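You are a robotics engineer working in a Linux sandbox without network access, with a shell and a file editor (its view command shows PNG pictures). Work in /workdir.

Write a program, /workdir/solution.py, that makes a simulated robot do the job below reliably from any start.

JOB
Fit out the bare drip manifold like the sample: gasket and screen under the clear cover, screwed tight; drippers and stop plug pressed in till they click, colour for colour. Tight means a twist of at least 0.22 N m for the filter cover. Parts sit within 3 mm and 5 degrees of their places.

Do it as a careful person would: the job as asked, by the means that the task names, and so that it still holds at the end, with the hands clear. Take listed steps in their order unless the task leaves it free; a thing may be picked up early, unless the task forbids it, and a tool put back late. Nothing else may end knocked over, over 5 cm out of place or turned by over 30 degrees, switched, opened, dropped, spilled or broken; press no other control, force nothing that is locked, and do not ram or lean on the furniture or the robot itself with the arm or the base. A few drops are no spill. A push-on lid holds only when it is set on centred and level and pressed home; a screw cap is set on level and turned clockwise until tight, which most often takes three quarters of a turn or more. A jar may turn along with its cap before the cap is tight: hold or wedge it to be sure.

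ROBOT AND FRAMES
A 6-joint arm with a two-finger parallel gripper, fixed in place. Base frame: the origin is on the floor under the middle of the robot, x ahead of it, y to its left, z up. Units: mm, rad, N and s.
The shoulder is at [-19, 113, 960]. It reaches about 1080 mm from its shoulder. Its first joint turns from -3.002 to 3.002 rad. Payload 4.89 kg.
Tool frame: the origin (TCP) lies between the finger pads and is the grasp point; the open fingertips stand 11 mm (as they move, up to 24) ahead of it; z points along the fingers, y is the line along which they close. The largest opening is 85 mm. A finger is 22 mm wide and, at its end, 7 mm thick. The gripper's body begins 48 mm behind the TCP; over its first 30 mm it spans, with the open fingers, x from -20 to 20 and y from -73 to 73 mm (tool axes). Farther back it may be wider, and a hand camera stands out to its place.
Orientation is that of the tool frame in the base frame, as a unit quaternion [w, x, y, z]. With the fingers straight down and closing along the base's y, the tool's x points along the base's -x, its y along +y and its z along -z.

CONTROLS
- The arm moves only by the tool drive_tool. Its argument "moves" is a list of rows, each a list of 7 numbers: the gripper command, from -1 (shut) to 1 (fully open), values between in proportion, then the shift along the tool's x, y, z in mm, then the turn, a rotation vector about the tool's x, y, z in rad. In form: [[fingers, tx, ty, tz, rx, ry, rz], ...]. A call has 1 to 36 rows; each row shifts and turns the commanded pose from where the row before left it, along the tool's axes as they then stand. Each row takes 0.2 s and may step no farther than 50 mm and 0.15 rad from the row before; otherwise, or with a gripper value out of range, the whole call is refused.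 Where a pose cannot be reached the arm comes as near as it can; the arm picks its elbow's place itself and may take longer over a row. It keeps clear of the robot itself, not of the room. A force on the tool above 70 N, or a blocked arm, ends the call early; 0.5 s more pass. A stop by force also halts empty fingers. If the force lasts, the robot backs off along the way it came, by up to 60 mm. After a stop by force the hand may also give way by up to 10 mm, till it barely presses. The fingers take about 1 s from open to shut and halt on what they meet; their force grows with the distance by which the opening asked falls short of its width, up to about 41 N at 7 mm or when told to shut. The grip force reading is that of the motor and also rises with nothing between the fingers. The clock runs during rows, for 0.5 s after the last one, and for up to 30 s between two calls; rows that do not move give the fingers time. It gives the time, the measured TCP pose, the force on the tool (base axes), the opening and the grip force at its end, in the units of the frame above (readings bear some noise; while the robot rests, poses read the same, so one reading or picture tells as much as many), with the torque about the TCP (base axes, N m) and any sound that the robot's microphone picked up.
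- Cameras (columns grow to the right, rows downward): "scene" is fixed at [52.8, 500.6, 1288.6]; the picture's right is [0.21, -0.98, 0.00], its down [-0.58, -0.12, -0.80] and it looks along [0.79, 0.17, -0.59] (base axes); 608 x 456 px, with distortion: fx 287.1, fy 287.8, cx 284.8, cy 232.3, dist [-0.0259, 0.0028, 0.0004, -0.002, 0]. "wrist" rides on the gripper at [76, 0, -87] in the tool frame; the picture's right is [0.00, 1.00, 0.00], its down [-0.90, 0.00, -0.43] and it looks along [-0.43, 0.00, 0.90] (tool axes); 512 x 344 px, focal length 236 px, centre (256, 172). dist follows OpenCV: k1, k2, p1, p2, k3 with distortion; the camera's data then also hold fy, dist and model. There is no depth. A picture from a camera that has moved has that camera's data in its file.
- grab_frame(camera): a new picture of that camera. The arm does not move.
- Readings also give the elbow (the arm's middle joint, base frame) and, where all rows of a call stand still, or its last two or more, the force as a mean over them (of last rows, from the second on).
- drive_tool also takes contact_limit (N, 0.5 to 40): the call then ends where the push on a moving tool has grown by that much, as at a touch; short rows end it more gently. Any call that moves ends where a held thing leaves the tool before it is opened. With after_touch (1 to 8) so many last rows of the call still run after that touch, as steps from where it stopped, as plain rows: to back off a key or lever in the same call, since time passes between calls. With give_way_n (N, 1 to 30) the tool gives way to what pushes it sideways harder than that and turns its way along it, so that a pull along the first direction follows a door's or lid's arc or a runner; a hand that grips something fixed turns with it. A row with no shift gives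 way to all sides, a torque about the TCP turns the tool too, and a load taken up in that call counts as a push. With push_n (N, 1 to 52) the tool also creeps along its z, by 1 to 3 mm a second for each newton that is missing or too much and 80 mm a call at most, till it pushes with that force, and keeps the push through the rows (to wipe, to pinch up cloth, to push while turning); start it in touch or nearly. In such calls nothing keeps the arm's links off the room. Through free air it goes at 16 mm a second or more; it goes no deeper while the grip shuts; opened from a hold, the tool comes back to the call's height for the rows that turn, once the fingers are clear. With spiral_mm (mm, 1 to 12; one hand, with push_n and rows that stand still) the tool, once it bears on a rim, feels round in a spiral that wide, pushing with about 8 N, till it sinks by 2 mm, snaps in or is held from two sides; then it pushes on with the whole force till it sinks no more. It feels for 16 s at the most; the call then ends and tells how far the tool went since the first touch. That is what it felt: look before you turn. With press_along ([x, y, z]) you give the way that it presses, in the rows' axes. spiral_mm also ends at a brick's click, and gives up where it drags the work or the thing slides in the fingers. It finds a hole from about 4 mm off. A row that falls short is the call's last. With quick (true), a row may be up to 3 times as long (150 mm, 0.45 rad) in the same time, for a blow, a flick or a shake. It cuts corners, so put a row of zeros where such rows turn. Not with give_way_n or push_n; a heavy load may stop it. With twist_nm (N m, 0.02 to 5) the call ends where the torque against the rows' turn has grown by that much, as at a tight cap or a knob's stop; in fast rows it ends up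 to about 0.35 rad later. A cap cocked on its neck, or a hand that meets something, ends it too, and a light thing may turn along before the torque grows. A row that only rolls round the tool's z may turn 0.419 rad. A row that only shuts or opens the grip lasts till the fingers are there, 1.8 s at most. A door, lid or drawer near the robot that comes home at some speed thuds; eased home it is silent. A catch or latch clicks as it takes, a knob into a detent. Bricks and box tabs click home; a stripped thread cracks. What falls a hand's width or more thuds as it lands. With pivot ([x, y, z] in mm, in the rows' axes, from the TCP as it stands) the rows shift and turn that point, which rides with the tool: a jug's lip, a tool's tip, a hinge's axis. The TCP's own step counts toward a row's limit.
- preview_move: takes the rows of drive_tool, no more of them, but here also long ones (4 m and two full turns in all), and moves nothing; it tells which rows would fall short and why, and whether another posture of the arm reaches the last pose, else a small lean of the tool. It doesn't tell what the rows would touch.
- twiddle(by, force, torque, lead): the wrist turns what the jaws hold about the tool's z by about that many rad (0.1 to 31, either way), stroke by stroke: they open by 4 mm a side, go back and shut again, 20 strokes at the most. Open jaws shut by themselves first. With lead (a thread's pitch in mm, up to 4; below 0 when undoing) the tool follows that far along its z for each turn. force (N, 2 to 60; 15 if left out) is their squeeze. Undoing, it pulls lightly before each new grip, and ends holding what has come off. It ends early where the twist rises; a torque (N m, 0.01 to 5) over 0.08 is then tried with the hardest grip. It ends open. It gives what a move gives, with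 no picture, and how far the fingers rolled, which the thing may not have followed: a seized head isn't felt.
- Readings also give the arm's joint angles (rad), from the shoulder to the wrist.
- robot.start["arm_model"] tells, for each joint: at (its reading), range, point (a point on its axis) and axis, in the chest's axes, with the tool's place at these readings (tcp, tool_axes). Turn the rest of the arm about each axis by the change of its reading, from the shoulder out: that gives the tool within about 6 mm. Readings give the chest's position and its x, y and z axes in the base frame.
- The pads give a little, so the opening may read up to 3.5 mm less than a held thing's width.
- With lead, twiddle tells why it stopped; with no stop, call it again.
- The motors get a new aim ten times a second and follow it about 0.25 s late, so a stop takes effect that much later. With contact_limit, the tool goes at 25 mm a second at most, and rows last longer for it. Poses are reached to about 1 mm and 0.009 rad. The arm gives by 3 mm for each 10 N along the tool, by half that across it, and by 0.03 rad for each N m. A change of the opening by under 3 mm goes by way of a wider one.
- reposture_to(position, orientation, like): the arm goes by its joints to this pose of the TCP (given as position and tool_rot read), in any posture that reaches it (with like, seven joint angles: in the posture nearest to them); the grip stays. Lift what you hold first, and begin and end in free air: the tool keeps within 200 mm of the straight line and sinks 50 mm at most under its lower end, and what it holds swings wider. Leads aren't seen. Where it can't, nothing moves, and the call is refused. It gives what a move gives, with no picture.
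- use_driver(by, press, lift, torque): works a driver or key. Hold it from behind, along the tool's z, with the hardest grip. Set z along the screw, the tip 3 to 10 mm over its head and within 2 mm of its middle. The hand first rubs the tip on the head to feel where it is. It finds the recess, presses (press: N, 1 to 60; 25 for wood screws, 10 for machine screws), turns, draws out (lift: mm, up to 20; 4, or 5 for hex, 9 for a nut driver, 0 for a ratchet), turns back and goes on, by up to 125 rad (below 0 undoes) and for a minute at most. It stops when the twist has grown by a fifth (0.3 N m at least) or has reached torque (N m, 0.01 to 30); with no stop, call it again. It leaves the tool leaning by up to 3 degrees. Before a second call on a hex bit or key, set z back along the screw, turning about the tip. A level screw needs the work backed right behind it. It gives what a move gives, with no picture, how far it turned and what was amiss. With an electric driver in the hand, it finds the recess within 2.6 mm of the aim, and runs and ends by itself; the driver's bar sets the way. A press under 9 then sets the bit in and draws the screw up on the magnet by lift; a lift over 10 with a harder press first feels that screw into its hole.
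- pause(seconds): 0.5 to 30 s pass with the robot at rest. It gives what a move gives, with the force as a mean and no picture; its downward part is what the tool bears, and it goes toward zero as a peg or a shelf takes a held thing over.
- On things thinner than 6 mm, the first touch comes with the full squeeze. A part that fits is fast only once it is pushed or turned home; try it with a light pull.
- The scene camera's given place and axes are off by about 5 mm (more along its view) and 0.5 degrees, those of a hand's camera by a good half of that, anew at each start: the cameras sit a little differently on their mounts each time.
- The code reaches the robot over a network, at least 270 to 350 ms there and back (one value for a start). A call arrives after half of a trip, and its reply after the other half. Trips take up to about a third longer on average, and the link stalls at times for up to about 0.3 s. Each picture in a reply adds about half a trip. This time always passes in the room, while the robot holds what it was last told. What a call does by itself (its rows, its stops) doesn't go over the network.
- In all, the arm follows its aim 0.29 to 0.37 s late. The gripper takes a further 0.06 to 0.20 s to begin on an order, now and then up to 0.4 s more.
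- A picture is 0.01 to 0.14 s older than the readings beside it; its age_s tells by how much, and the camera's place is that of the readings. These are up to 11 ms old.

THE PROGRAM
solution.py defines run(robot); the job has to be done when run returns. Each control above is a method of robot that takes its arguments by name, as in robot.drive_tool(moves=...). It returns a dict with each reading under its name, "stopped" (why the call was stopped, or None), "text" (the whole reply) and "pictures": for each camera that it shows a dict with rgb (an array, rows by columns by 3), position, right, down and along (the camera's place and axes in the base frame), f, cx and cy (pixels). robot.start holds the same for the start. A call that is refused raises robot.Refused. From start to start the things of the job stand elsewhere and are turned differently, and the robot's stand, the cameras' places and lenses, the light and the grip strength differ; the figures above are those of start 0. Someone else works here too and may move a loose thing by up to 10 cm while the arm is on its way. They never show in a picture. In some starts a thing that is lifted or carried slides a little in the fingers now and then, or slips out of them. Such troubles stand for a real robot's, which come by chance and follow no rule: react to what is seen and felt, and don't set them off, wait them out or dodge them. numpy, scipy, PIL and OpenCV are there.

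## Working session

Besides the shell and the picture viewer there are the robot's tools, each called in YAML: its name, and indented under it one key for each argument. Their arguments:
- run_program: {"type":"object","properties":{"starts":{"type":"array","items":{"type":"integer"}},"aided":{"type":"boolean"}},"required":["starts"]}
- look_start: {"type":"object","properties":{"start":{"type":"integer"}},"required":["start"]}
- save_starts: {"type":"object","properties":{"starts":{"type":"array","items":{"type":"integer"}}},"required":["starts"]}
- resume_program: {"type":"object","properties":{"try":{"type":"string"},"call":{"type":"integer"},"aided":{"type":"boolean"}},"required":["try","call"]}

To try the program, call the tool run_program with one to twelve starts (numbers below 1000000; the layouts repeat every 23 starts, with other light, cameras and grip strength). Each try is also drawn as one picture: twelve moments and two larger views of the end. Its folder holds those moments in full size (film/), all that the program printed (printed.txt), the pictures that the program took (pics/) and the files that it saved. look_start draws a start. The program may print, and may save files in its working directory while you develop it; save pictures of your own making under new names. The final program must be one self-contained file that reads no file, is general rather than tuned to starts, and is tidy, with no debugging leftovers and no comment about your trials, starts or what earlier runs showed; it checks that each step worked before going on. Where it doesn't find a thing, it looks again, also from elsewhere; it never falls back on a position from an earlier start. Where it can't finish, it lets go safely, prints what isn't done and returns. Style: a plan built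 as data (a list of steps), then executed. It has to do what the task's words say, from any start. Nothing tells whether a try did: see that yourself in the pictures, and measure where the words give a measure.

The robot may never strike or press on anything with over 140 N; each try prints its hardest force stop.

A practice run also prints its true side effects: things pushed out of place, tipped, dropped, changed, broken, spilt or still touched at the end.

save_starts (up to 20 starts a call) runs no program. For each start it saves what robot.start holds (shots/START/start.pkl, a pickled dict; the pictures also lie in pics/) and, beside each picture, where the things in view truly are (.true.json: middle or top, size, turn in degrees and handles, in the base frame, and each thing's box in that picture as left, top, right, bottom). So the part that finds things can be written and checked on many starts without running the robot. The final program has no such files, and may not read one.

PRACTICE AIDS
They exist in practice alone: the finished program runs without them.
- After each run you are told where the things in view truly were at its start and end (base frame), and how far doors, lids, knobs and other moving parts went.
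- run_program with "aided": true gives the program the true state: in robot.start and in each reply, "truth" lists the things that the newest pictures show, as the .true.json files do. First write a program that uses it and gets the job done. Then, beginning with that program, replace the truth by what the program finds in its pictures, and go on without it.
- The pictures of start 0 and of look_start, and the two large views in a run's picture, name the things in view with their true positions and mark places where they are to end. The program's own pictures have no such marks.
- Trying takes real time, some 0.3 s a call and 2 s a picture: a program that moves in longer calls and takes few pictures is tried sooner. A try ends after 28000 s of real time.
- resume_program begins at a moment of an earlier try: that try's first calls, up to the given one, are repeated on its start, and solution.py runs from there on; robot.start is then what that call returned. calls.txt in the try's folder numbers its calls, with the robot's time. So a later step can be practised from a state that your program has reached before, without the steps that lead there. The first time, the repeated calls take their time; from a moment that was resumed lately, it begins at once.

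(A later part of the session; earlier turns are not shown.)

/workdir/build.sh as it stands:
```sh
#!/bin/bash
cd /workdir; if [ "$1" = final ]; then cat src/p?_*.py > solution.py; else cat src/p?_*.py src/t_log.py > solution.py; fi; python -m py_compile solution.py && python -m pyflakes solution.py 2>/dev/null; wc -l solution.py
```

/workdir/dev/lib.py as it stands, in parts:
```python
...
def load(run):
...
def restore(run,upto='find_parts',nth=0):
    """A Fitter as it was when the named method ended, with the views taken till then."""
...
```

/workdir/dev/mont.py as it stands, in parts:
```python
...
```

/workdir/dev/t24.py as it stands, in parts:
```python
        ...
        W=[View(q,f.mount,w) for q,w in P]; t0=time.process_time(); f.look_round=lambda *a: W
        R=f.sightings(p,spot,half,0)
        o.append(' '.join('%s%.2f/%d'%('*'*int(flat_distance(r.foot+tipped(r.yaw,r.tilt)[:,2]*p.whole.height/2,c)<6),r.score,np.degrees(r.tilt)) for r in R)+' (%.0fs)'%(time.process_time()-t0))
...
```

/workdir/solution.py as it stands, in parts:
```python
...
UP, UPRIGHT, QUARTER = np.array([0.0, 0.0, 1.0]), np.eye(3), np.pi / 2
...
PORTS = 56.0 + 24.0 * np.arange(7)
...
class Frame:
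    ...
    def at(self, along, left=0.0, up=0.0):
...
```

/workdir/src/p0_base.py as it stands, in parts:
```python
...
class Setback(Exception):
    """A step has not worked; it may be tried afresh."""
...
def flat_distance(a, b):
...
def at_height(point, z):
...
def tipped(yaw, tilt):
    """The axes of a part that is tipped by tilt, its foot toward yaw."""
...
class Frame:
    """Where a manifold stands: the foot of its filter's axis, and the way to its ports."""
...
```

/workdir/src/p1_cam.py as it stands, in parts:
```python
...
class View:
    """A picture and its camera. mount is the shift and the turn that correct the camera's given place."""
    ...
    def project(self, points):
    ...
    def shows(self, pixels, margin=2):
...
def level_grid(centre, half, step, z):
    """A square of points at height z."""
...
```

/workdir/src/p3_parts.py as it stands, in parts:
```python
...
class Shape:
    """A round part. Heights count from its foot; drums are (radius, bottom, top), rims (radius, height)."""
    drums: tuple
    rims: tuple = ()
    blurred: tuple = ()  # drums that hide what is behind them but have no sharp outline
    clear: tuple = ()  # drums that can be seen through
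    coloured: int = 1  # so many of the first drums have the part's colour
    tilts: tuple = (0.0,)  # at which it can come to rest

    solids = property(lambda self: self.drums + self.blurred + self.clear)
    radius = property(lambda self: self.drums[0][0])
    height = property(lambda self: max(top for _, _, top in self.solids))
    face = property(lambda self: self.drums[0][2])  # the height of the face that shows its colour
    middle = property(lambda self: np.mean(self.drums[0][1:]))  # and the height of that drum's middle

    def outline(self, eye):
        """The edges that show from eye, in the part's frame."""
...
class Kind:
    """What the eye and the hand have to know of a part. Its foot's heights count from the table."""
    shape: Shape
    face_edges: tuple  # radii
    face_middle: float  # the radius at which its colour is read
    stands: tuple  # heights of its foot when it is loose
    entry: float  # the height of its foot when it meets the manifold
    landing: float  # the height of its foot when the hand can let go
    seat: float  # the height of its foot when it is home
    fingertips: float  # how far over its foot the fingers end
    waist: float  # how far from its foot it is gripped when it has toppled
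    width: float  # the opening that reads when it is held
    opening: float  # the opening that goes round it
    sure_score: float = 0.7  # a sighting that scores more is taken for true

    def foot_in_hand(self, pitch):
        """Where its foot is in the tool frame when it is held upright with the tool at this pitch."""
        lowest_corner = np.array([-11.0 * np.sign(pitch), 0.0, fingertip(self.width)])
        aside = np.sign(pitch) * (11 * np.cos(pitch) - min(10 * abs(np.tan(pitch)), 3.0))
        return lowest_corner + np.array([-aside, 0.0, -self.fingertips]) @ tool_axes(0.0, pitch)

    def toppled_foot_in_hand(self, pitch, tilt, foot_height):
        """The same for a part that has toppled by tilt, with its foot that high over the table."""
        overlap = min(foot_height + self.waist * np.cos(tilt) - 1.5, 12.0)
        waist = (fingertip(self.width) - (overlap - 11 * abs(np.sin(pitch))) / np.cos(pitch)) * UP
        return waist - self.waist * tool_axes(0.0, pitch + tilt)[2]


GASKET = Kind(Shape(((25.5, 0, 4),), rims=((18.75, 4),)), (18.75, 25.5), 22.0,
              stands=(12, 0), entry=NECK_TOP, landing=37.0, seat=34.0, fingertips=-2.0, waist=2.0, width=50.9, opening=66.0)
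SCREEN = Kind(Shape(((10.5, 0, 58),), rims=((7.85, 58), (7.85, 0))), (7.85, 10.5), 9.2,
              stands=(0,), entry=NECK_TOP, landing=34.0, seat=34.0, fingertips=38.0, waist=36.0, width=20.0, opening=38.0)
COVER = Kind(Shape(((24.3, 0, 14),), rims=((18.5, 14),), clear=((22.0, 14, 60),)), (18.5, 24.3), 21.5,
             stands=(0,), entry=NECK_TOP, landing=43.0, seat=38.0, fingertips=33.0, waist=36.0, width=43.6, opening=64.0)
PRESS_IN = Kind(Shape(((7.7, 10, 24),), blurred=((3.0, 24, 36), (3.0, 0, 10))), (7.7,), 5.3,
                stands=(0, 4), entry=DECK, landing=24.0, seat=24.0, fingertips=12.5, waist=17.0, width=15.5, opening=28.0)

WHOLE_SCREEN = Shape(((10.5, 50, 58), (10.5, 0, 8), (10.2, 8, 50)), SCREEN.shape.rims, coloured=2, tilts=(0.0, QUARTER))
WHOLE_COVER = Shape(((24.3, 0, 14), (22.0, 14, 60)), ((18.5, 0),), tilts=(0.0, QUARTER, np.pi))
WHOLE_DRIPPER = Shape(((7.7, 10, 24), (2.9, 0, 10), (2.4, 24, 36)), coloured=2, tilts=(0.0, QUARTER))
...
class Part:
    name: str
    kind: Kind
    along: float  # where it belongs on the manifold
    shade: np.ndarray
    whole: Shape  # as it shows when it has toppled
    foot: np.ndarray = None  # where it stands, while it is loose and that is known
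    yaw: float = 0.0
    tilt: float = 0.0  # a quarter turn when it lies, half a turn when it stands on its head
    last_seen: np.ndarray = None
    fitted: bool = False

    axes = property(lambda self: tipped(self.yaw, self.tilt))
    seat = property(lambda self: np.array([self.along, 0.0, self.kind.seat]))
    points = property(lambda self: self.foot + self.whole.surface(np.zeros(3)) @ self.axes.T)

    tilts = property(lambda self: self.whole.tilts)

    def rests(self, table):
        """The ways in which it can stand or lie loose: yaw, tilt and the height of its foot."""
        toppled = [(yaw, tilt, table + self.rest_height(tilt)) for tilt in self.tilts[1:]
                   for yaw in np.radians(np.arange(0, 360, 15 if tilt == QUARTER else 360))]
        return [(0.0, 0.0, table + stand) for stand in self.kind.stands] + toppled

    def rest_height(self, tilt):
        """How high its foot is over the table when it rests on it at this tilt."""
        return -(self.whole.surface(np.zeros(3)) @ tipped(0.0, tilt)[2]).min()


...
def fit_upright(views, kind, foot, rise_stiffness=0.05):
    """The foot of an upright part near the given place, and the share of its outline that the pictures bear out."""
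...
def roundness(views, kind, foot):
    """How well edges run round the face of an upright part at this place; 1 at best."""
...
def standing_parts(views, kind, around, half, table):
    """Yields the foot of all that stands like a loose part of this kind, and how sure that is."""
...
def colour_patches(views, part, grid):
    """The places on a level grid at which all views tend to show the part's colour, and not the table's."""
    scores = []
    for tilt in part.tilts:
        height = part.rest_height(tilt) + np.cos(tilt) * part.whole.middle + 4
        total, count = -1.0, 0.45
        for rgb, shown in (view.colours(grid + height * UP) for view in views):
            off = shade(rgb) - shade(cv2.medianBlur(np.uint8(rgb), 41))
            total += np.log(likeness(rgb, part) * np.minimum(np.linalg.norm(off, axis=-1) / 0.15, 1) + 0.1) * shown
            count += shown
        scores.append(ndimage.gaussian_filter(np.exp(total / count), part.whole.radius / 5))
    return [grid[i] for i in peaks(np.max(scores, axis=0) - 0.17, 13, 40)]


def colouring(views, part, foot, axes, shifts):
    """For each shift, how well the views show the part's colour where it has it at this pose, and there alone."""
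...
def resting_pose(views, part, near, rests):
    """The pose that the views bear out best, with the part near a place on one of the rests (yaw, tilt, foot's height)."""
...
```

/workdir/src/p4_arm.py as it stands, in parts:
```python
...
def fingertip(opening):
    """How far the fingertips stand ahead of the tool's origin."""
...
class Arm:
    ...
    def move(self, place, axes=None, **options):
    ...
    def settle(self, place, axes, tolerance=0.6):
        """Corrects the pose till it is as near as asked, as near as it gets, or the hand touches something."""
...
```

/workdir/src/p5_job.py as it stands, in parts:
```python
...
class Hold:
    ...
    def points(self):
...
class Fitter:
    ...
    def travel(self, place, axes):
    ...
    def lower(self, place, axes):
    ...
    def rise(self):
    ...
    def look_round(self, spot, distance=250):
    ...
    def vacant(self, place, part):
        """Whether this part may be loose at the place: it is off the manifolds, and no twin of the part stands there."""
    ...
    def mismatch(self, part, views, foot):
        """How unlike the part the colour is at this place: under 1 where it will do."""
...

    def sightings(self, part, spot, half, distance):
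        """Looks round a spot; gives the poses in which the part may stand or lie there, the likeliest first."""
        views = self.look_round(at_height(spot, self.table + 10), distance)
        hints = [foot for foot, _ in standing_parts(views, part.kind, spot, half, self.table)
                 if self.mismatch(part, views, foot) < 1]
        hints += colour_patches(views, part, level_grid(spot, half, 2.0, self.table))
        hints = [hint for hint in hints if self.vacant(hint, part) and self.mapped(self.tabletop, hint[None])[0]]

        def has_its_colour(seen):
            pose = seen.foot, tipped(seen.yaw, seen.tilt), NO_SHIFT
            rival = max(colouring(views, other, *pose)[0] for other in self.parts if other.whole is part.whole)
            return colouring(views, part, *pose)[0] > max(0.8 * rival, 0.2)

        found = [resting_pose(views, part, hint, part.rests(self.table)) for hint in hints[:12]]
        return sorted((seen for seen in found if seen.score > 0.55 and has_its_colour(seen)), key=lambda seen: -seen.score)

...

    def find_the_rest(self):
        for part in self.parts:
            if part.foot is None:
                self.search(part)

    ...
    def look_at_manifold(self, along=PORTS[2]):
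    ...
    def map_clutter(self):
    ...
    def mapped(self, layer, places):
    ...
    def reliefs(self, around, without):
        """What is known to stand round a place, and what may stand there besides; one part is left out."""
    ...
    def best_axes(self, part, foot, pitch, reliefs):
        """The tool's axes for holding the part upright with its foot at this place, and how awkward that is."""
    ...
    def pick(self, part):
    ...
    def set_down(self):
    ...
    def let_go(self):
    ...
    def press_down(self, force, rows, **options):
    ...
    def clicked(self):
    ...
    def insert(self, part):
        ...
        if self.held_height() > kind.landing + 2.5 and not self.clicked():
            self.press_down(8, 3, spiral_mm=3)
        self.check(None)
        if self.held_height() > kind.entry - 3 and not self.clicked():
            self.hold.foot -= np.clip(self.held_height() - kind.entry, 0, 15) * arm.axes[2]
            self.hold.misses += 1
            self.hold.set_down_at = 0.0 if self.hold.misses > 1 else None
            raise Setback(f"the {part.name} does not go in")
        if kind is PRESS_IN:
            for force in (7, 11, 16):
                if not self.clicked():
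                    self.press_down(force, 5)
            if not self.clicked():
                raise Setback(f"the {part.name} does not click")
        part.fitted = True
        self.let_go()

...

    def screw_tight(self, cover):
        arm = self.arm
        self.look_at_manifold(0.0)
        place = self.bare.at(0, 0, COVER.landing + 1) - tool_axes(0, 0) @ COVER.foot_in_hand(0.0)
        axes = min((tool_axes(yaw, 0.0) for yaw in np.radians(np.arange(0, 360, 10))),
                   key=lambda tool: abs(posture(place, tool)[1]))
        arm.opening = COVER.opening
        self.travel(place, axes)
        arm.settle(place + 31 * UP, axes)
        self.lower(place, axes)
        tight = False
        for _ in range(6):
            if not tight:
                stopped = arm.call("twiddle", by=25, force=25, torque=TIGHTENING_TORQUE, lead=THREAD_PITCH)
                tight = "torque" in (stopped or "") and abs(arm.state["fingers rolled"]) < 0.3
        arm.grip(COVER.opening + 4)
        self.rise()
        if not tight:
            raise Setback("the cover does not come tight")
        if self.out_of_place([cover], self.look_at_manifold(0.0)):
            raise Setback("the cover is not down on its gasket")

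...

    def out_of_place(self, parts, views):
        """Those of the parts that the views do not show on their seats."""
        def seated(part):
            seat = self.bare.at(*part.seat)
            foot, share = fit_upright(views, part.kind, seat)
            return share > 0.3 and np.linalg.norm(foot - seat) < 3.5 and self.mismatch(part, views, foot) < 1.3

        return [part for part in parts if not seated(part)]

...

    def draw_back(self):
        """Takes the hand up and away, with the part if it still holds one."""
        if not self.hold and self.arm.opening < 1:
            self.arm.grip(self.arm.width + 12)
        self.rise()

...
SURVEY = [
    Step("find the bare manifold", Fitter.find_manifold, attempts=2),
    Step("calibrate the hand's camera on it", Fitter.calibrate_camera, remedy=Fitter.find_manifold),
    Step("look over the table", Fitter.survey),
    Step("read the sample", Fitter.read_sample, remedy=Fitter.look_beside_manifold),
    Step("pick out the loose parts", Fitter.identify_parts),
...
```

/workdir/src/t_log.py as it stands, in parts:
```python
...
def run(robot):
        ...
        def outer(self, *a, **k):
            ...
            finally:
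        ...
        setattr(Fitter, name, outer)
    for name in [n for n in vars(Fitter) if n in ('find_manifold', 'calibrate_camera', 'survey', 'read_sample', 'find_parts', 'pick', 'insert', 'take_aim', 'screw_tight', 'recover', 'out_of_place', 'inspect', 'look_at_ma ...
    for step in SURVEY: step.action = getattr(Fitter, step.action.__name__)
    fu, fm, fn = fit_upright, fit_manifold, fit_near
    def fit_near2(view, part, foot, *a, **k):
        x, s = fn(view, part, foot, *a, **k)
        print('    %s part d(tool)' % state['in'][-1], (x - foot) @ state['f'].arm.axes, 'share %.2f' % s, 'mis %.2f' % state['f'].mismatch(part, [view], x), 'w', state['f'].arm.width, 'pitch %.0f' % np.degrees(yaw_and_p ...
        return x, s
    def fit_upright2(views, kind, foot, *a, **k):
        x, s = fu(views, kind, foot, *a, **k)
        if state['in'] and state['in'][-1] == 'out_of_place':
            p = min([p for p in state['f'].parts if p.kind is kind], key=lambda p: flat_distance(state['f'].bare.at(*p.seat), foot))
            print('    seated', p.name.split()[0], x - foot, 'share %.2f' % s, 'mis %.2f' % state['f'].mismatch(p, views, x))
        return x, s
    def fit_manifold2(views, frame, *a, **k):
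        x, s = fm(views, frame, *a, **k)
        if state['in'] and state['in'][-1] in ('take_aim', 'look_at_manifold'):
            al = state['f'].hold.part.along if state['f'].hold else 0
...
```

```bash
cd /workdir && cat > dev/t25.py <<'EOF'
exec(open('/workdir/dev/lib.py').read())
np.set_printoptions(suppress=True,precision=2)
S=pickle.load(open('/workdir/dev/top.pkl','rb')); F={}
for run,name,close,wide,t in S:
    if name!='cover': continue
    if run not in F: F[run]=restore(run); F[run].log=None; F[run].views=None
    f=F[run]; p=[p for p in f.parts if p.name==name][0]; c=np.array(t['centre'],float); o=[]
    for P in (wide,close):
        W=[View(q,f.mount,w) for q,w in P]
        H=colour_patches(W,p,level_grid(c,90,2.0,f.table)); H=[h for h in H if flat_distance(h,c)<50]
        st=[(foot,s,f.mismatch(p,W,foot)) for foot,s in standing_parts(W,p.kind,c,90,f.table)]
        R=[resting_pose(W,p,h,p.rests(f.table)) for h in [s[0] for s in st]+H]
        r=max(R,key=lambda r:r.score) if R else None
        o.append('st%s hints %d '%([np.round(s[1:],2) for s in st],len(H))+('%.2f/%d col %.2f'%(r.score,np.degrees(r.tilt),colouring(W,p,r.foot,tipped(r.yaw,r.tilt),NO_SHIFT)[0]) if r else ''))
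    print(run[-2:],t['tilt'],' || '.join(o),flush=True)
EOF
cat > dev/t26.py <<'EOF'
exec(open('/workdir/dev/lib.py').read())
np.set_printoptions(suppress=True,precision=2)
for run in sys.argv[1:]:
    f=restore(run); f.map_clutter(); o=[]
    for p in f.parts[:3]+f.parts[-2:]:
        c=p.foot; p.foot=None
        W=sorted([v for v in f.views if v.shows(v.project(c+10*UP),30)],key=lambda v:np.linalg.norm(v.place-c))[:3]; f.look_round=lambda *a: W
        R=f.sightings(p,c,30+p.whole.height,0); p.foot=c
        o.append(p.name[:4]+' '+' '.join('%s%.2f/%d'%('*'*int(np.linalg.norm(r.foot-c)<2.5),r.score,np.degrees(r.tilt)) for r in R[:3]))
    print(run[-2:],' | '.join(o),flush=True)
EOF
python dev/t25.py > /tmp/o1 & python dev/t26.py 021_start6[6-9] 021_start66 021_start67 021_start68 021_start69 021_start70 021_start71 021_start72 021_start73 021_start74 021_start75 021_start76 021_start77 2>&1 | tail -3; python dev/t26.py 021_start66 021_start67 021_start68 021_start69 021_start70 021_start71 021_start72 021_start73 021_start74 021_start75 021_start76 021_start77; wait; cat /tmp/o1
```

```text
    f=restore(run); f.map_clutter(); o=[]
  File "<string>", line 30, in restore
FileNotFoundError: [Errno 2] No such file or directory: '/workdir/runs/021_start6[6-9]/log.pkl'
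66 gask *1.26/0 *1.26/0 | scre *1.19/0 *1.19/0 | cove *0.85/0 *0.85/0 | drip 1.07/0 1.07/0 | stop *1.09/0 *1.09/0
67 gask *1.20/0 *1.20/0 *1.20/0 | scre *0.98/0 | cove  | drip *0.82/0 *0.82/0 | stop *1.03/0 *1.03/0
68 gask *1.26/0 *1.26/0 *1.26/0 | scre *1.09/0 *1.09/0 | cove  | drip *0.99/0 *0.99/0 | stop *1.05/0 *1.05/0
69 gask *1.24/0 *1.24/0 *1.24/0 | scre *1.10/0 *1.10/0 | cove  | drip *1.02/0 *1.02/0 | stop *1.16/0 *1.16/0
70 gask *1.27/0 *1.27/0 *1.27/0 | scre *1.14/0 *1.14/0 | cove  | drip 1.03/0 1.03/0 | stop *1.38/0 *1.38/0
71 gask *1.24/0 *1.24/0 0.93/0 | scre *0.98/0 *0.98/0 | cove  | drip *0.92/0 *0.92/0 | stop *1.38/0 *1.38/0
72 gask *1.23/0 *1.23/0 *1.23/0 | scre *1.24/0 *1.24/0 | cove  | drip 1.08/0 1.08/0 | stop *1.38/0 *1.38/0
73 gask *1.24/0 *1.24/0 | scre *1.08/0 *1.08/0 | cove  | drip *0.80/0 *0.80/0 | stop *1.37/0 *1.37/0
74 gask *1.23/0 *1.23/0 | scre *1.09/0 *1.08/0 | cove  | drip 1.08/0 1.08/0 | stop *0.97/0 *0.97/0
75 gask *1.23/0 *1.23/0 *1.23/0 | scre *0.92/0 *0.92/0 | cove  | drip *0.84/0 *0.84/0 | stop *1.38/0 *1.38/0
76 gask *1.23/0 *1.23/0 | scre *1.06/0 *1.06/0 | cove  | drip *0.89/0 *0.89/0 | stop *1.06/0 *1.06/0
77 gask *1.24/0 *1.24/0 | scre *1.11/0 *1.11/0 | cove  | drip 1.02/0 1.02/0 | stop *1.13/0 *1.13/0
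63 92 st[] hints 1 0.65/90 col 0.28 || st[] hints 2 0.52/90 col 0.24
63 0 st[array([0.76, 0.49])] hints 1 0.72/0 col 0.10 || st[array([0.58, 0.55])] hints 1 0.64/0 col 0.35
67 92 st[] hints 1 0.80/90 col 0.46 || st[] hints 1 0.80/90 col 0.42
67 0 st[array([0.78, 0.09])] hints 1 0.89/0 col 0.37 || st[array([0.77, 0.1 ]), array([0.7, 1.9])] hints 1 0.89/0 col 0.45
73 93 st[] hints 1 0.68/90 col 0.32 || st[] hints 1 0.77/90 col 0.42
73 0 st[array([0.75, 0.25])] hints 1 0.85/0 col 0.24 || st[array([0.76, 0.33]), array([0.56, 1.95])] hints 1 0.88/0 col 0.46
```

```bash
cd /workdir && python - <<'EOF'
def sub(path, old, new):
    s=open(path).read(); assert s.count(old)==1,(path,s.count(old),old[:60]); open(path,'w').write(s.replace(old,new))
J='src/p5_job.py'; P='src/p3_parts.py'
sub(J,"max(0.8 * rival, 0.2)","max(0.8 * rival, 0.0)")
sub(P,"sure_score: float = 0.7 ","sure_score: float = 0.72 ")
sub(P,"width=43.6, opening=64.0)","width=43.6, opening=64.0,\n             sure_score=0.6)")
s=open('dev/t26.py').read()
s=s.replace("f.parts[:3]+f.parts[-2:]","f.parts[2:3]+f.parts[-2:-1]").replace("for r in R[:3]))","for r in R[:3])+' %s %s %s'%(R[0].foot-c if R else '',c[2]-f.table,min(f.truth,key=lambda t:flat_distance(t['centre'],c))['centre'][2]))")
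open('dev/t26.py','w').write(s)
EOF
python dev/t26.py 021_start66 021_start67 021_start68 021_start69 021_start70 021_start71 > /tmp/o1 & python dev/t26.py  021_start72 021_start73 021_start74 021_start75 021_start76 021_start77; wait; cat /tmp/o1
```

```text
72 cove *0.78/0 *0.78/0 *0.78/0 [-0.19  0.12 -0.01] 0.005670873357985329 770.0 | drip 1.08/0 1.08/0 [ 0.47 -0.51 -3.46] 3.4572439029676616 762.0
73 cove   0.0017466018638288006 770.0 | drip *0.80/0 *0.80/0 [-0.19  0.23  0.  ] -0.003618447094595467 758.0
74 cove   0.6280411276989071 770.0 | drip 1.08/0 1.08/0 [ 0.21  0.01 -3.22] 3.220231059421394 762.0
75 cove *0.74/0 *0.74/0 [ 0.02 -0.1  -0.01] 0.005817938506879727 770.0 | drip *0.84/0 *0.84/0 [-0.36  0.14  0.32] -0.3165106169659566 758.0
76 cove *0.74/0 *0.73/0 [-0.86 -0.5  -0.  ] 0.003915610566536998 770.0 | drip *0.89/0 *0.89/0 [0.29 0.25 0.  ] -0.002799041182356632 758.0
77 cove *0.81/0 *0.81/0 [ 0.25 -0.09 -0.47] 0.4685827794443185 770.0 | drip 1.02/0 1.02/0 [ 0.39 -0.76 -3.59] 3.5893510776919584 762.0
66 cove *0.85/0 *0.85/0 [ 0.07 -0.23 -0.27] 0.27451427217465607 770.0 | drip 1.07/0 1.07/0 [-0.28 -0.04 -3.43] 3.4307088532461876 762.0
67 cove *0.81/0 *0.80/0 [-0.28  0.29 -0.01] 0.0053551571769503425 770.0 | drip *0.82/0 *0.82/0 [0.03 0.16 0.01] -0.0054577020591750625 758.0
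68 cove *0.79/0 *0.79/0 [ 0.06 -0.02 -0.  ] 0.0023519826196434224 770.0 | drip *0.99/0 *0.99/0 [0.1  0.1  0.54] 3.457259538643598 762.0
69 cove *0.76/0 *0.76/0 [-0.31 -0.35 -0.29] 0.29295633987806013 770.0 | drip *1.02/0 *1.02/0 [-0.07 -0.1   0.48] 3.5217725409016793 762.0
70 cove *0.73/0 *0.73/0 [ 0.08  0.31 -0.01] 0.005025532777722219 770.0 | drip 1.03/0 1.03/0 [ 0.36 -0.93 -3.99] 3.9946549780202076 762.0
71 cove *0.78/0 *0.78/0 *0.78/0 [-0.31 -0.21 -0.  ] 0.004000126863388687 770.0 | drip *0.92/0 *0.92/0 [-0.26  0.18  0.74] -0.7406345850527032 758.0
```

```bash
cd /workdir && python - <<'EOF'
def sub(path, old, new):
    s=open(path).read(); assert s.count(old)==1,(path,s.count(old),old[:60]); open(path,'w').write(s.replace(old,new))
def between(path, a, b, new):
    s=open(path).read(); i=s.index(a); j=s.index(b,i); open(path,'w').write(s[:i]+new+s[j:])
J='src/p5_job.py'; P='src/p3_parts.py'
sub(P,"    tilts: tuple = (0.0,)  # at which it can come to rest\n","    tilts: tuple = ()  # at which it comes to rest when it topples\n")
s=open(P).read().replace("tilts=(0.0, QUARTER))","tilts=(QUARTER,))").replace("tilts=(0.0, QUARTER, np.pi)","tilts=(QUARTER, np.pi)"); open(P,'w').write(s)
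between(P,"\n    tilts = property(lambda self: self.whole.tilts)","    def rest_height",'''
    def toppled_rests(self, table):
        """The ways in which it can rest when it has toppled: yaw, tilt and the height of its foot."""
        return [(yaw, tilt, table + self.rest_height(tilt)) for tilt in self.whole.tilts
                for yaw in np.radians(np.arange(0, 360, 15 if tilt == QUARTER else 360))]

''')
sub(P,"    scores = []\n    for tilt in part.tilts:\n","    scores = [np.zeros(grid.shape[:2])]\n    for tilt in part.whole.tilts:\n")
sub(P,"The places on a level grid at which all views tend to show the part's colour, and not the table's.","The places on a level grid at which all views tend to show the toppled part's colour, and not the table's.")
sub(P,"# a sighting that scores more is taken for true","# a sighting of it toppled is taken for true if it scores more")
between(J,"    def sightings(self","    def find_the_rest",'''    def sightings(self, part, spot, half, distance, least_score):
        """Looks round a spot; gives the poses in which the part may stand or lie there, the likeliest first."""
        def has_its_colour(seen):
            pose = seen.foot, tipped(seen.yaw, seen.tilt), NO_SHIFT
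            rival = max(colouring(views, other, *pose)[0] for other in self.parts if other.whole is part.whole)
            return colouring(views, part, *pose)[0] > max(0.8 * rival, 0.1)

        views = self.look_round(at_height(spot, self.table + 10), distance)
        found = [resting_pose(views, part, foot, [(0.0, 0.0, foot[2])])
                 for foot, _ in standing_parts(views, part.kind, spot, half, self.table)
                 if self.vacant(foot, part) and self.mismatch(part, views, foot) < 1]
        patches = [patch for patch in colour_patches(views, part, level_grid(spot, half, 2.0, self.table))
                   if self.vacant(patch, part) and self.mapped(self.tabletop, patch[None])[0]]
        toppled = [resting_pose(views, part, patch, part.toppled_rests(self.table)) for patch in patches[:10]]
        found += [seen for seen in toppled if seen.score > least_score and has_its_colour(seen)]
        return sorted(found, key=lambda seen: -seen.score)

    def search(self, part):
        """Finds a loose part afresh, upright or toppled, beginning where it was last seen."""
        spots, tried = [self.bare.at(along, left) for along, left in SWEEP], []
        for spot in spots if part.last_seen is None else [part.last_seen, *spots]:
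            for lead in self.sightings(part, spot, 220, 290, 0.55)[:4]:
                if all(flat_distance(lead.foot, old) > 15 for old in tried):
                    tried.append(lead.foot)
                    for seen in self.sightings(part, lead.foot, 30 + part.whole.height, 200, part.kind.sure_score):
                        part.foot = part.last_seen = seen.foot
                        part.yaw, part.tilt = seen.yaw, seen.tilt
                        self.clutter[flat_distance(self.grid, part.points.mean(0)) < part.whole.height / 2 + 10] = 0
                        return
        raise Setback(f"the {part.name} is nowhere to be seen")

''')
for t in ('t24','t26'):
    s=open('dev/%s.py'%t).read().replace(",half,0)",",half,0,0.55)").replace("p.whole.height,0)","p.whole.height,0,0.55)"); open('dev/%s.py'%t,'w').write(s)
EOF
python dev/t24.py 0 & python dev/t24.py 1 > /tmp/o1; wait; cat /tmp/o1; python dev/t26.py 021_start66 021_start70 021_start72
```

```text
63 stop plug tilt 91 *0.96/90 0.57/90 0.56/90 (10s) || *0.99/90 (3s)
63 screen tilt 0 *1.26/0 (2s) || *1.20/0 (3s)
63 cover tilt 0 *0.72/0 (12s) || *0.64/0 (11s)
63 of port 6 tilt 0 *1.04/0 (5s) || *1.06/0 (1s)
63 of port 5 tilt 0 *1.00/0 (14s) || *0.95/0 0.61/90 0.57/90 (13s)
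63 of port 2 tilt 0 *1.00/0 (14s) || *1.03/0 (8s)
67 screen tilt 0 *1.22/0 (4s) || *1.13/0 (3s)
67 cover tilt 0 *0.89/0 *0.56/180 (12s) || *0.87/0 (6s)
67 of port 6 tilt 0 *0.94/0 (4s) || *1.04/0 (2s)
67 of port 2 tilt 91 *0.77/90 (12s) || *0.81/90 (4s)
73 stop plug tilt 0 *1.39/0 *0.92/180 0.67/90 0.57/90 (7s) || *1.31/0 *0.64/180 (4s)
73 screen tilt 0 *1.23/0 (4s) || *1.17/0 (3s)
73 cover tilt 0 *0.84/0 (12s) || *0.88/0 (6s)
73 of port 6 tilt 0 *1.00/0 (2s) || *1.03/0 (2s)
73 of port 5 tilt 0 *1.04/0 (11s) || *1.10/0 (12s)
73 of port 2 tilt 91 *0.79/90 (12s) || *0.83/90 (11s)
66 stop plug tilt 180 *1.10/180 *0.76/0 (9s) || *1.10/180 (2s)
63 screen tilt 90 *0.89/90 *0.86/90 (3s) || *1.03/90 *1.02/90 (3s)
63 cover tilt 92 *0.65/90 (11s) ||  (13s)
63 of port 6 tilt 91 *0.91/90 (5s) || *0.93/90 (1s)
63 of port 5 tilt 91 *0.82/90 (14s) || *0.85/90 0.56/90 (13s)
63 of port 2 tilt 91 *0.84/90 (14s) || *0.94/90 (11s)
67 screen tilt 90 *0.70/90 *0.70/90 (5s) || *0.81/90 *0.81/90 (4s)
67 cover tilt 92 *0.80/90 (11s) || *0.80/90 (3s)
67 of port 6 tilt 91 *0.87/90 (3s) || *0.89/90 (2s)
67 of port 5 tilt 91 *0.93/90 (13s) || *0.84/90 (8s)
73 stop plug tilt 91 *1.08/90 0.76/90 0.62/90 (8s) || *0.98/90 (4s)
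73 screen tilt 90 *0.78/90 *0.78/90 (3s) || *0.87/90 *0.87/90 (4s)
73 cover tilt 93 *0.68/90 (5s) || *0.77/90 (3s)
73 of port 6 tilt 91 *0.94/90 (2s) || *0.93/90 (1s)
73 of port 5 tilt 91 *0.93/90 (13s) || *0.85/90 (10s)
73 of port 2 tilt 91 *0.80/90 (13s) || *0.85/90 (12s)
66 stop plug tilt 180 *1.11/180 (9s) || *1.11/180 (3s)
68 stop plug tilt 180 *1.04/180 (9s) || *1.04/180 (2s)
66 cove *0.85/0 [ 0.07 -0.23 -0.28] 0.27451427217465607 770.0 | drip *1.01/0 [0.   0.21 0.57] 3.4307088532461876 762.0
70 cove *0.73/0 [0.1  0.28 0.  ] 0.005025532777722219 770.0 | drip *1.00/0 [-0.04  0.03  0.  ] 3.9946549780202076 762.0
72 cove *0.78/0 [-0.19  0.12 -0.01] 0.005670873357985329 770.0 | drip *1.04/0 [-0.07  0.16  0.54] 3.4572439029676616 762.0
```

```bash
cd /workdir && python - <<'EOF'
def sub(path, old, new):
    s=open(path).read(); assert s.count(old)==1,(path,s.count(old),old[:60]); open(path,'w').write(s.replace(old,new))
def between(path, a, b, new):
    s=open(path).read(); i=s.index(a); j=s.index(b,i); open(path,'w').write(s[:i]+new+s[j:])
J='src/p5_job.py'; P='src/p3_parts.py'
between(J,"        if kind is PRESS_IN:\n            for force","    def screw_tight",'''        for force in (7, 11, 16) if kind is PRESS_IN else ():
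            if not self.clicked():
                self.press_down(force, 5)
        part.fitted = kind is not PRESS_IN or self.clicked()
        self.let_go()
        if not part.fitted:
            raise Setback(f"the {part.name} does not click")

    def press_home(self, part):
        """Presses with shut fingers on a part that stands in its port."""
        arm, top = self.arm, self.bare.at(*part.seat) + part.whole.height * UP
        axes, _ = self.best_axes(part, top, 0.0, self.reliefs(top, part))
        place = top + fingertip(0) * UP
        arm.opening = 0
        self.travel(place, axes)
        self.lower(place + 20 * UP, axes)
        arm.settle(place + 12 * UP, axes)
        arm.sounds.clear()
        arm.move(place - 2 * UP, axes, pace=1.5, contact_limit=4)
        for force in (7, 12, 20):
            if not self.clicked():
                self.press_down(force, 5)
        home = self.clicked() or arm.place[2] < place[2] + 1.5
        self.rise()
        if not home:
            raise Setback(f"the {part.name} does not go home")

    def left_on_seat(self, part):
        """Whether a part that was last seen at its seat stands there, at home or a little higher."""
        return (flat_distance(part.last_seen, self.bare.at(part.along)) < 30
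                and any(self.seated(part, views, high) for views in [self.look_at_manifold(part.along)] for high in (0, 4, 8)))

    def fit(self, part):
        """Brings a part to its place; a toppled one is first stood up, by a quarter turn at a time."""
        if not part.fitted and not self.hold and part.foot is None and self.left_on_seat(part):
            if part.kind is PRESS_IN:
                self.press_home(part)
            part.fitted = True
        for _ in range(6):
            if not part.fitted and not self.hold:
                if part.foot is None:
                    self.search(part)
                self.pick(part)
            if self.hold and self.hold.set_down_at is not None:
                self.set_down()
            elif self.hold:
                self.insert(part)
        if not part.fitted:
            raise Setback(f"the {part.name} does not stay upright")
        if part.kind in (GASKET, SCREEN) and not self.seated(part, self.look_at_manifold(0.0)):
            part.fitted = False
            raise Setback(f"the {part.name} does not sit in its place")

''')
sub(J,"if self.out_of_place([cover], self.look_at_manifold(0.0)):","if not self.seated(cover, self.look_at_manifold(0.0)):")
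between(J,"    def out_of_place","    def draw_back",'''    def seated(self, part, views, high=0.0):
        """Whether the views show the part on its seat, or that much higher."""
        seat = self.bare.at(*part.seat) + high * UP
        foot, share = fit_upright(views, part.kind, seat)
        return share > 0.3 and np.linalg.norm(foot - seat) < 3.5 and self.mismatch(part, views, foot) < 1.3

    def inspect(self):
        for part in self.parts:
            if not part.fitted:
                self.fit(part)
        views = self.look_at_manifold(PORTS[3])
        for part in self.parts:
            if part.kind is PRESS_IN:
                part.fitted = self.seated(part, views) or self.seated(part, self.look_at_manifold(part.along))
        if not all(part.fitted for part in self.parts):
            raise Setback("not on its seat: " + ", ".join(part.name for part in self.parts if not part.fitted))

''')
sub(J,'''        return (flat_distance(part.last_seen, self.bare.at(part.along)) < 30
                and any(self.seated(part, views, high) for views in [self.look_at_manifold(part.along)] for high in (0, 4, 8)))
''','''        if flat_distance(part.last_seen, self.bare.at(part.along)) > 120:
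            return False
        views = self.look_at_manifold(part.along)
        return any(self.seated(part, views, high) for high in (0, 4, 8))
''')
L='src/t_log.py'
sub(L,"'recover', 'out_of_place'","'draw_back', 'seated', 'find_the_rest', 'press_home', 'map_obstacle', 'sightings', 'identify_parts'")
sub(L,"state['in'][-1] == 'out_of_place'","state['in'][-1] == 'seated'")
sub(L,"    for step in SURVEY: step.action = getattr(Fitter, step.action.__name__)\n","""    for step in SURVEY: step.action = getattr(Fitter, step.action.__name__)
    si = Fitter.sightings
    def sightings2(self, part, spot, *a):
        R = si(self, part, spot, *a)
        print('    sightings', part.name, np.round(spot), a[:2], ' | '.join('%s y%.0f t%.0f s%.2f' % (np.round(r.foot, 1), np.degrees(r.yaw), np.degrees(r.tilt), r.score) for r in R[:4]))
        return R
    Fitter.sightings = sightings2
    def succeeds2(title, action, *arguments):
        def traced(*a):
            try: action(*a)
            except Setback: raise
            except Exception: print('BUG', traceback.format_exc()); raise
        return su(title, traced, *arguments)
    su = succeeds; G['succeeds'] = succeeds2
""")
EOF
sed -n '/def insert/,/def press_home/p' src/p5_job.py; ./build.sh
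```

```text
    def insert(self, part):
        arm, kind = self.arm, part.kind
        axes = self.bring_over_seat(part)
        if not self.take_aim(leeway=0.0):
            self.look_at_manifold()
            axes = self.bring_over_seat(part)
        over_seat = lambda height: self.bare.at(part.along, 0, height) - axes @ self.hold.foot
        self.check(arm.move(at_height(over_seat(0), arm.place[2]), axes))
        self.lower(over_seat(kind.entry + 10), axes)
        if not self.take_aim(leeway=0.1) and not self.hold.misses:
            self.hold.misses += 1
            raise Setback(f"the seat of the {part.name} is not where it was")
        arm.settle(over_seat(kind.entry + 2.5), axes, tolerance=0.4)
        arm.sounds.clear()
        arm.move(over_seat(kind.landing - 2), axes, pace=1.5, contact_limit=4)
        if self.held_height() > kind.landing + 2.5 and not self.clicked():
            self.press_down(8, 3, spiral_mm=3)
        self.check(None)
        if self.held_height() > kind.entry - 3 and not self.clicked():
            self.hold.foot -= np.clip(self.held_height() - kind.entry, 0, 15) * arm.axes[2]
            self.hold.misses += 1
            self.hold.set_down_at = 0.0 if self.hold.misses > 1 else None
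            raise Setback(f"the {part.name} does not go in")
        for force in (7, 11, 16) if kind is PRESS_IN else ():
            if not self.clicked():
                self.press_down(force, 5)
        part.fitted = kind is not PRESS_IN or self.clicked()
        self.let_go()
        if not part.fitted:
            raise Setback(f"the {part.name} does not click")

    def press_home(self, part):
1615 solution.py
```

```bash
cd /workdir && cat > dev/t27.py <<'EOF'
exec(open('/workdir/dev/lib.py').read())
R={}
for run in sys.argv[1:]:
    f=restore(run); L=f.log; w=85; pics=[]; sets=[]
    for e in L:
        if e[0]=='call':
            w=e[3].get('gripper_width',w)
            if e[1]=='grab_frame': pics.append((e[3]['pictures']['wrist'],w))
        if e[0]=='leave' and e[1]=='look_at_manifold': sets.append((pics[-3:],e[2]))
    for P,S in sets:
        f.bare=Frame(*S['bare']); V=[View(p,f.mount,w) for p,w in P]
        for p,(n,ft,fitted,sh) in zip(f.parts,S['parts']):
            if p.kind in (GASKET,SCREEN) and S['parts'][2][2]: continue
            best=(0,0)
            for high in (0,4,8):
                seat=f.bare.at(*p.seat)+high*UP; foot,share=fit_upright(V,p.kind,seat); m=f.mismatch(p,V,foot)
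                if np.linalg.norm(foot-seat)<3.5 and m<1.3: best=max(best,(round(share,2),round(m,2),round(float(roundness(V,p.kind,foot)),2)))
            R.setdefault((p.name[:4],fitted),[]).append(best)
for k,v in sorted(R.items()): print(k,len(v),[tuple(map(float,x)) for x in (sorted(v)[:5] if k[1] else sorted(v)[::-1][:5])])
EOF
python dev/t27.py 021_start66 021_start67 021_start68 021_start69 021_start70 021_start71 > /tmp/o1 & python dev/t27.py  021_start72 021_start73 021_start74 021_start75 021_start76 021_start77; wait; cat /tmp/o1
```

```text
('cove', False) 12 [(0.0, 0.0), (0.0, 0.0), (0.0, 0.0), (0.0, 0.0), (0.0, 0.0)]
('cove', True) 18 [(0.55, 0.4399999976158142, 0.47), (0.59, 0.14000000059604645, 0.49), (0.6, 0.33000001311302185, 0.45), (0.61, 0.10999999940395355, 0.47), (0.62, 0.4399999976158142, 0.46)]
('drip', False) 144 [(0.4, 1.190000057220459, 0.18), (0.37, 1.2799999713897705, 0.1), (0.32, 0.9599999785423279, 0.16), (0.16, 0.8999999761581421, 0.03), (0.0, 0.0)]
('drip', True) 36 [(0.77, 0.27000001072883606, 0.74), (0.82, 0.09000000357627869, 0.91), (0.82, 0.18000000715255737, 0.92), (0.83, 0.10000000149011612, 0.92), (0.84, 0.17000000178813934, 0.86)]
('gask', True) 12 [(0.76, 0.1899999976158142, 0.77), (0.79, 0.07999999821186066, 0.77), (0.8, 0.28999999165534973, 0.74), (0.81, 0.20000000298023224, 0.75), (0.81, 0.23000000417232513, 0.85)]
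('scre', False) 6 [(0.0, 0.0), (0.0, 0.0), (0.0, 0.0), (0.0, 0.0), (0.0, 0.0)]
('scre', True) 6 [(0.84, 0.30000001192092896, 0.89), (0.86, 0.44999998807907104, 0.91), (0.88, 0.5299999713897705, 0.89), (0.88, 0.5600000023841858, 0.89), (0.9, 0.44999998807907104, 0.88)]
('stop', False) 24 [(0.22, 0.8600000143051147, 0.05), (0.21, 1.0499999523162842, 0.11), (0.18, 0.949999988079071, 0.1), (0.15, 0.9599999785423279, 0.02), (0.14, 1.0399999618530273, 0.12)]
('stop', True) 6 [(0.91, 0.09000000357627869, 0.97), (0.92, 0.03999999910593033, 0.97), (0.93, 0.019999999552965164, 0.97), (0.94, 0.07999999821186066, 0.98), (0.95, 0.25, 0.97)]
('cove', False) 12 [(0.0, 0.0), (0.0, 0.0), (0.0, 0.0), (0.0, 0.0), (0.0, 0.0)]
('cove', True) 24 [(0.56, 0.36000001430511475, 0.43), (0.58, 0.11999999731779099, 0.46), (0.6, 0.41999998688697815, 0.46), (0.62, 0.10999999940395355, 0.3), (0.63, 0.05000000074505806, 0.48)]
('drip', False) 144 [(0.32, 1.1299999952316284, 0.06), (0.2, 1.0399999618530273, -0.01), (0.0, 0.0), (0.0, 0.0), (0.0, 0.0)]
('drip', True) 72 [(0.8, 0.23999999463558197, 0.74), (0.83, 0.10000000149011612, 0.81), (0.83, 0.10999999940395355, 0.79), (0.83, 0.18000000715255737, 0.91), (0.84, 0.10999999940395355, 0.81)]
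('gask', True) 12 [(0.81, 0.28999999165534973, 0.77), (0.82, 0.05999999865889549, 0.75), (0.82, 0.11999999731779099, 0.78), (0.82, 0.18000000715255737, 0.75), (0.82, 0.18000000715255737, 0.86)]
('scre', False) 6 [(0.0, 0.0), (0.0, 0.0), (0.0, 0.0), (0.0, 0.0), (0.0, 0.0)]
('scre', True) 6 [(0.83, 0.5799999833106995, 0.89), (0.83, 0.5899999737739563, 0.91), (0.86, 0.5, 0.9), (0.87, 0.44999998807907104, 0.89), (0.87, 0.4699999988079071, 0.9)]
('stop', False) 32 [(0.29, 1.0700000524520874, 0.12), (0.28, 0.9800000190734863, 0.14), (0.25, 1.0700000524520874, 0.14), (0.24, 1.0099999904632568, 0.12), (0.24, 0.8399999737739563, 0.11)]
('stop', True) 4 [(0.92, 0.05000000074505806, 0.97), (0.93, 0.029999999329447746, 0.98), (0.95, 0.05000000074505806, 0.98), (0.97, 0.0, 0.97)]
```

```bash
cd /workdir && sed -i 's/        return share > 0.3 and np.linalg.norm(foot - seat) < 3.5 and self.mismatch(part, views, foot) < 1.3/        return (share > (0.3 if part.kind is COVER else 0.5) and np.linalg.norm(foot - seat) < 3.5\n                and self.mismatch(part, views, foot) < 1.3)/' src/p5_job.py && grep -n "0.3 if part.kind is COVER" src/p5_job.py && ./build.sh && cat > dev/names.py <<'EOF'
"""Undefined and unused top-level names of a built program."""
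import ast,sys,builtins,re
src=open(sys.argv[1]).read(); T=ast.parse(src)
defined=set(dir(builtins))
for n in ast.walk(T):
    if isinstance(n,(ast.FunctionDef,ast.ClassDef)): defined.add(n.name)
    if isinstance(n,ast.Name) and isinstance(n.ctx,ast.Store): defined.add(n.id)
    if isinstance(n,ast.arg): defined.add(n.arg)
    if isinstance(n,ast.alias): defined.add((n.asname or n.name).split('.')[0])
    if isinstance(n,ast.ExceptHandler): defined.add(n.name)
print('undefined',{n.id for n in ast.walk(T) if isinstance(n,ast.Name) and n.id not in defined})
print('unused',[d for d in defined-set(dir(builtins)) if d and len(re.findall(r'\b%s\b'%re.escape(d),src))<2])
attrs={n.attr for n in ast.walk(T) if isinstance(n,ast.Attribute) and isinstance(n.value,ast.Name) and n.value.id in('self','Fitter','fitter','arm','part','hold','kind')}
stored={n.attr for n in ast.walk(T) if isinstance(n,ast.Attribute) and isinstance(n.ctx,ast.Store)}
print('attrs',attrs-defined-stored); print('long',[i+1 for i,l in enumerate(src.splitlines()) if len(l)>125])
EOF
cat src/p?_*.py > /tmp/f.py; python dev/names.py /tmp/f.py
```

```text
544:        return (share > (0.3 if part.kind is COVER else 0.5) and np.linalg.norm(foot - seat) < 3.5
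1616 solution.py
undefined set()
unused []
attrs set()
long [381]
```

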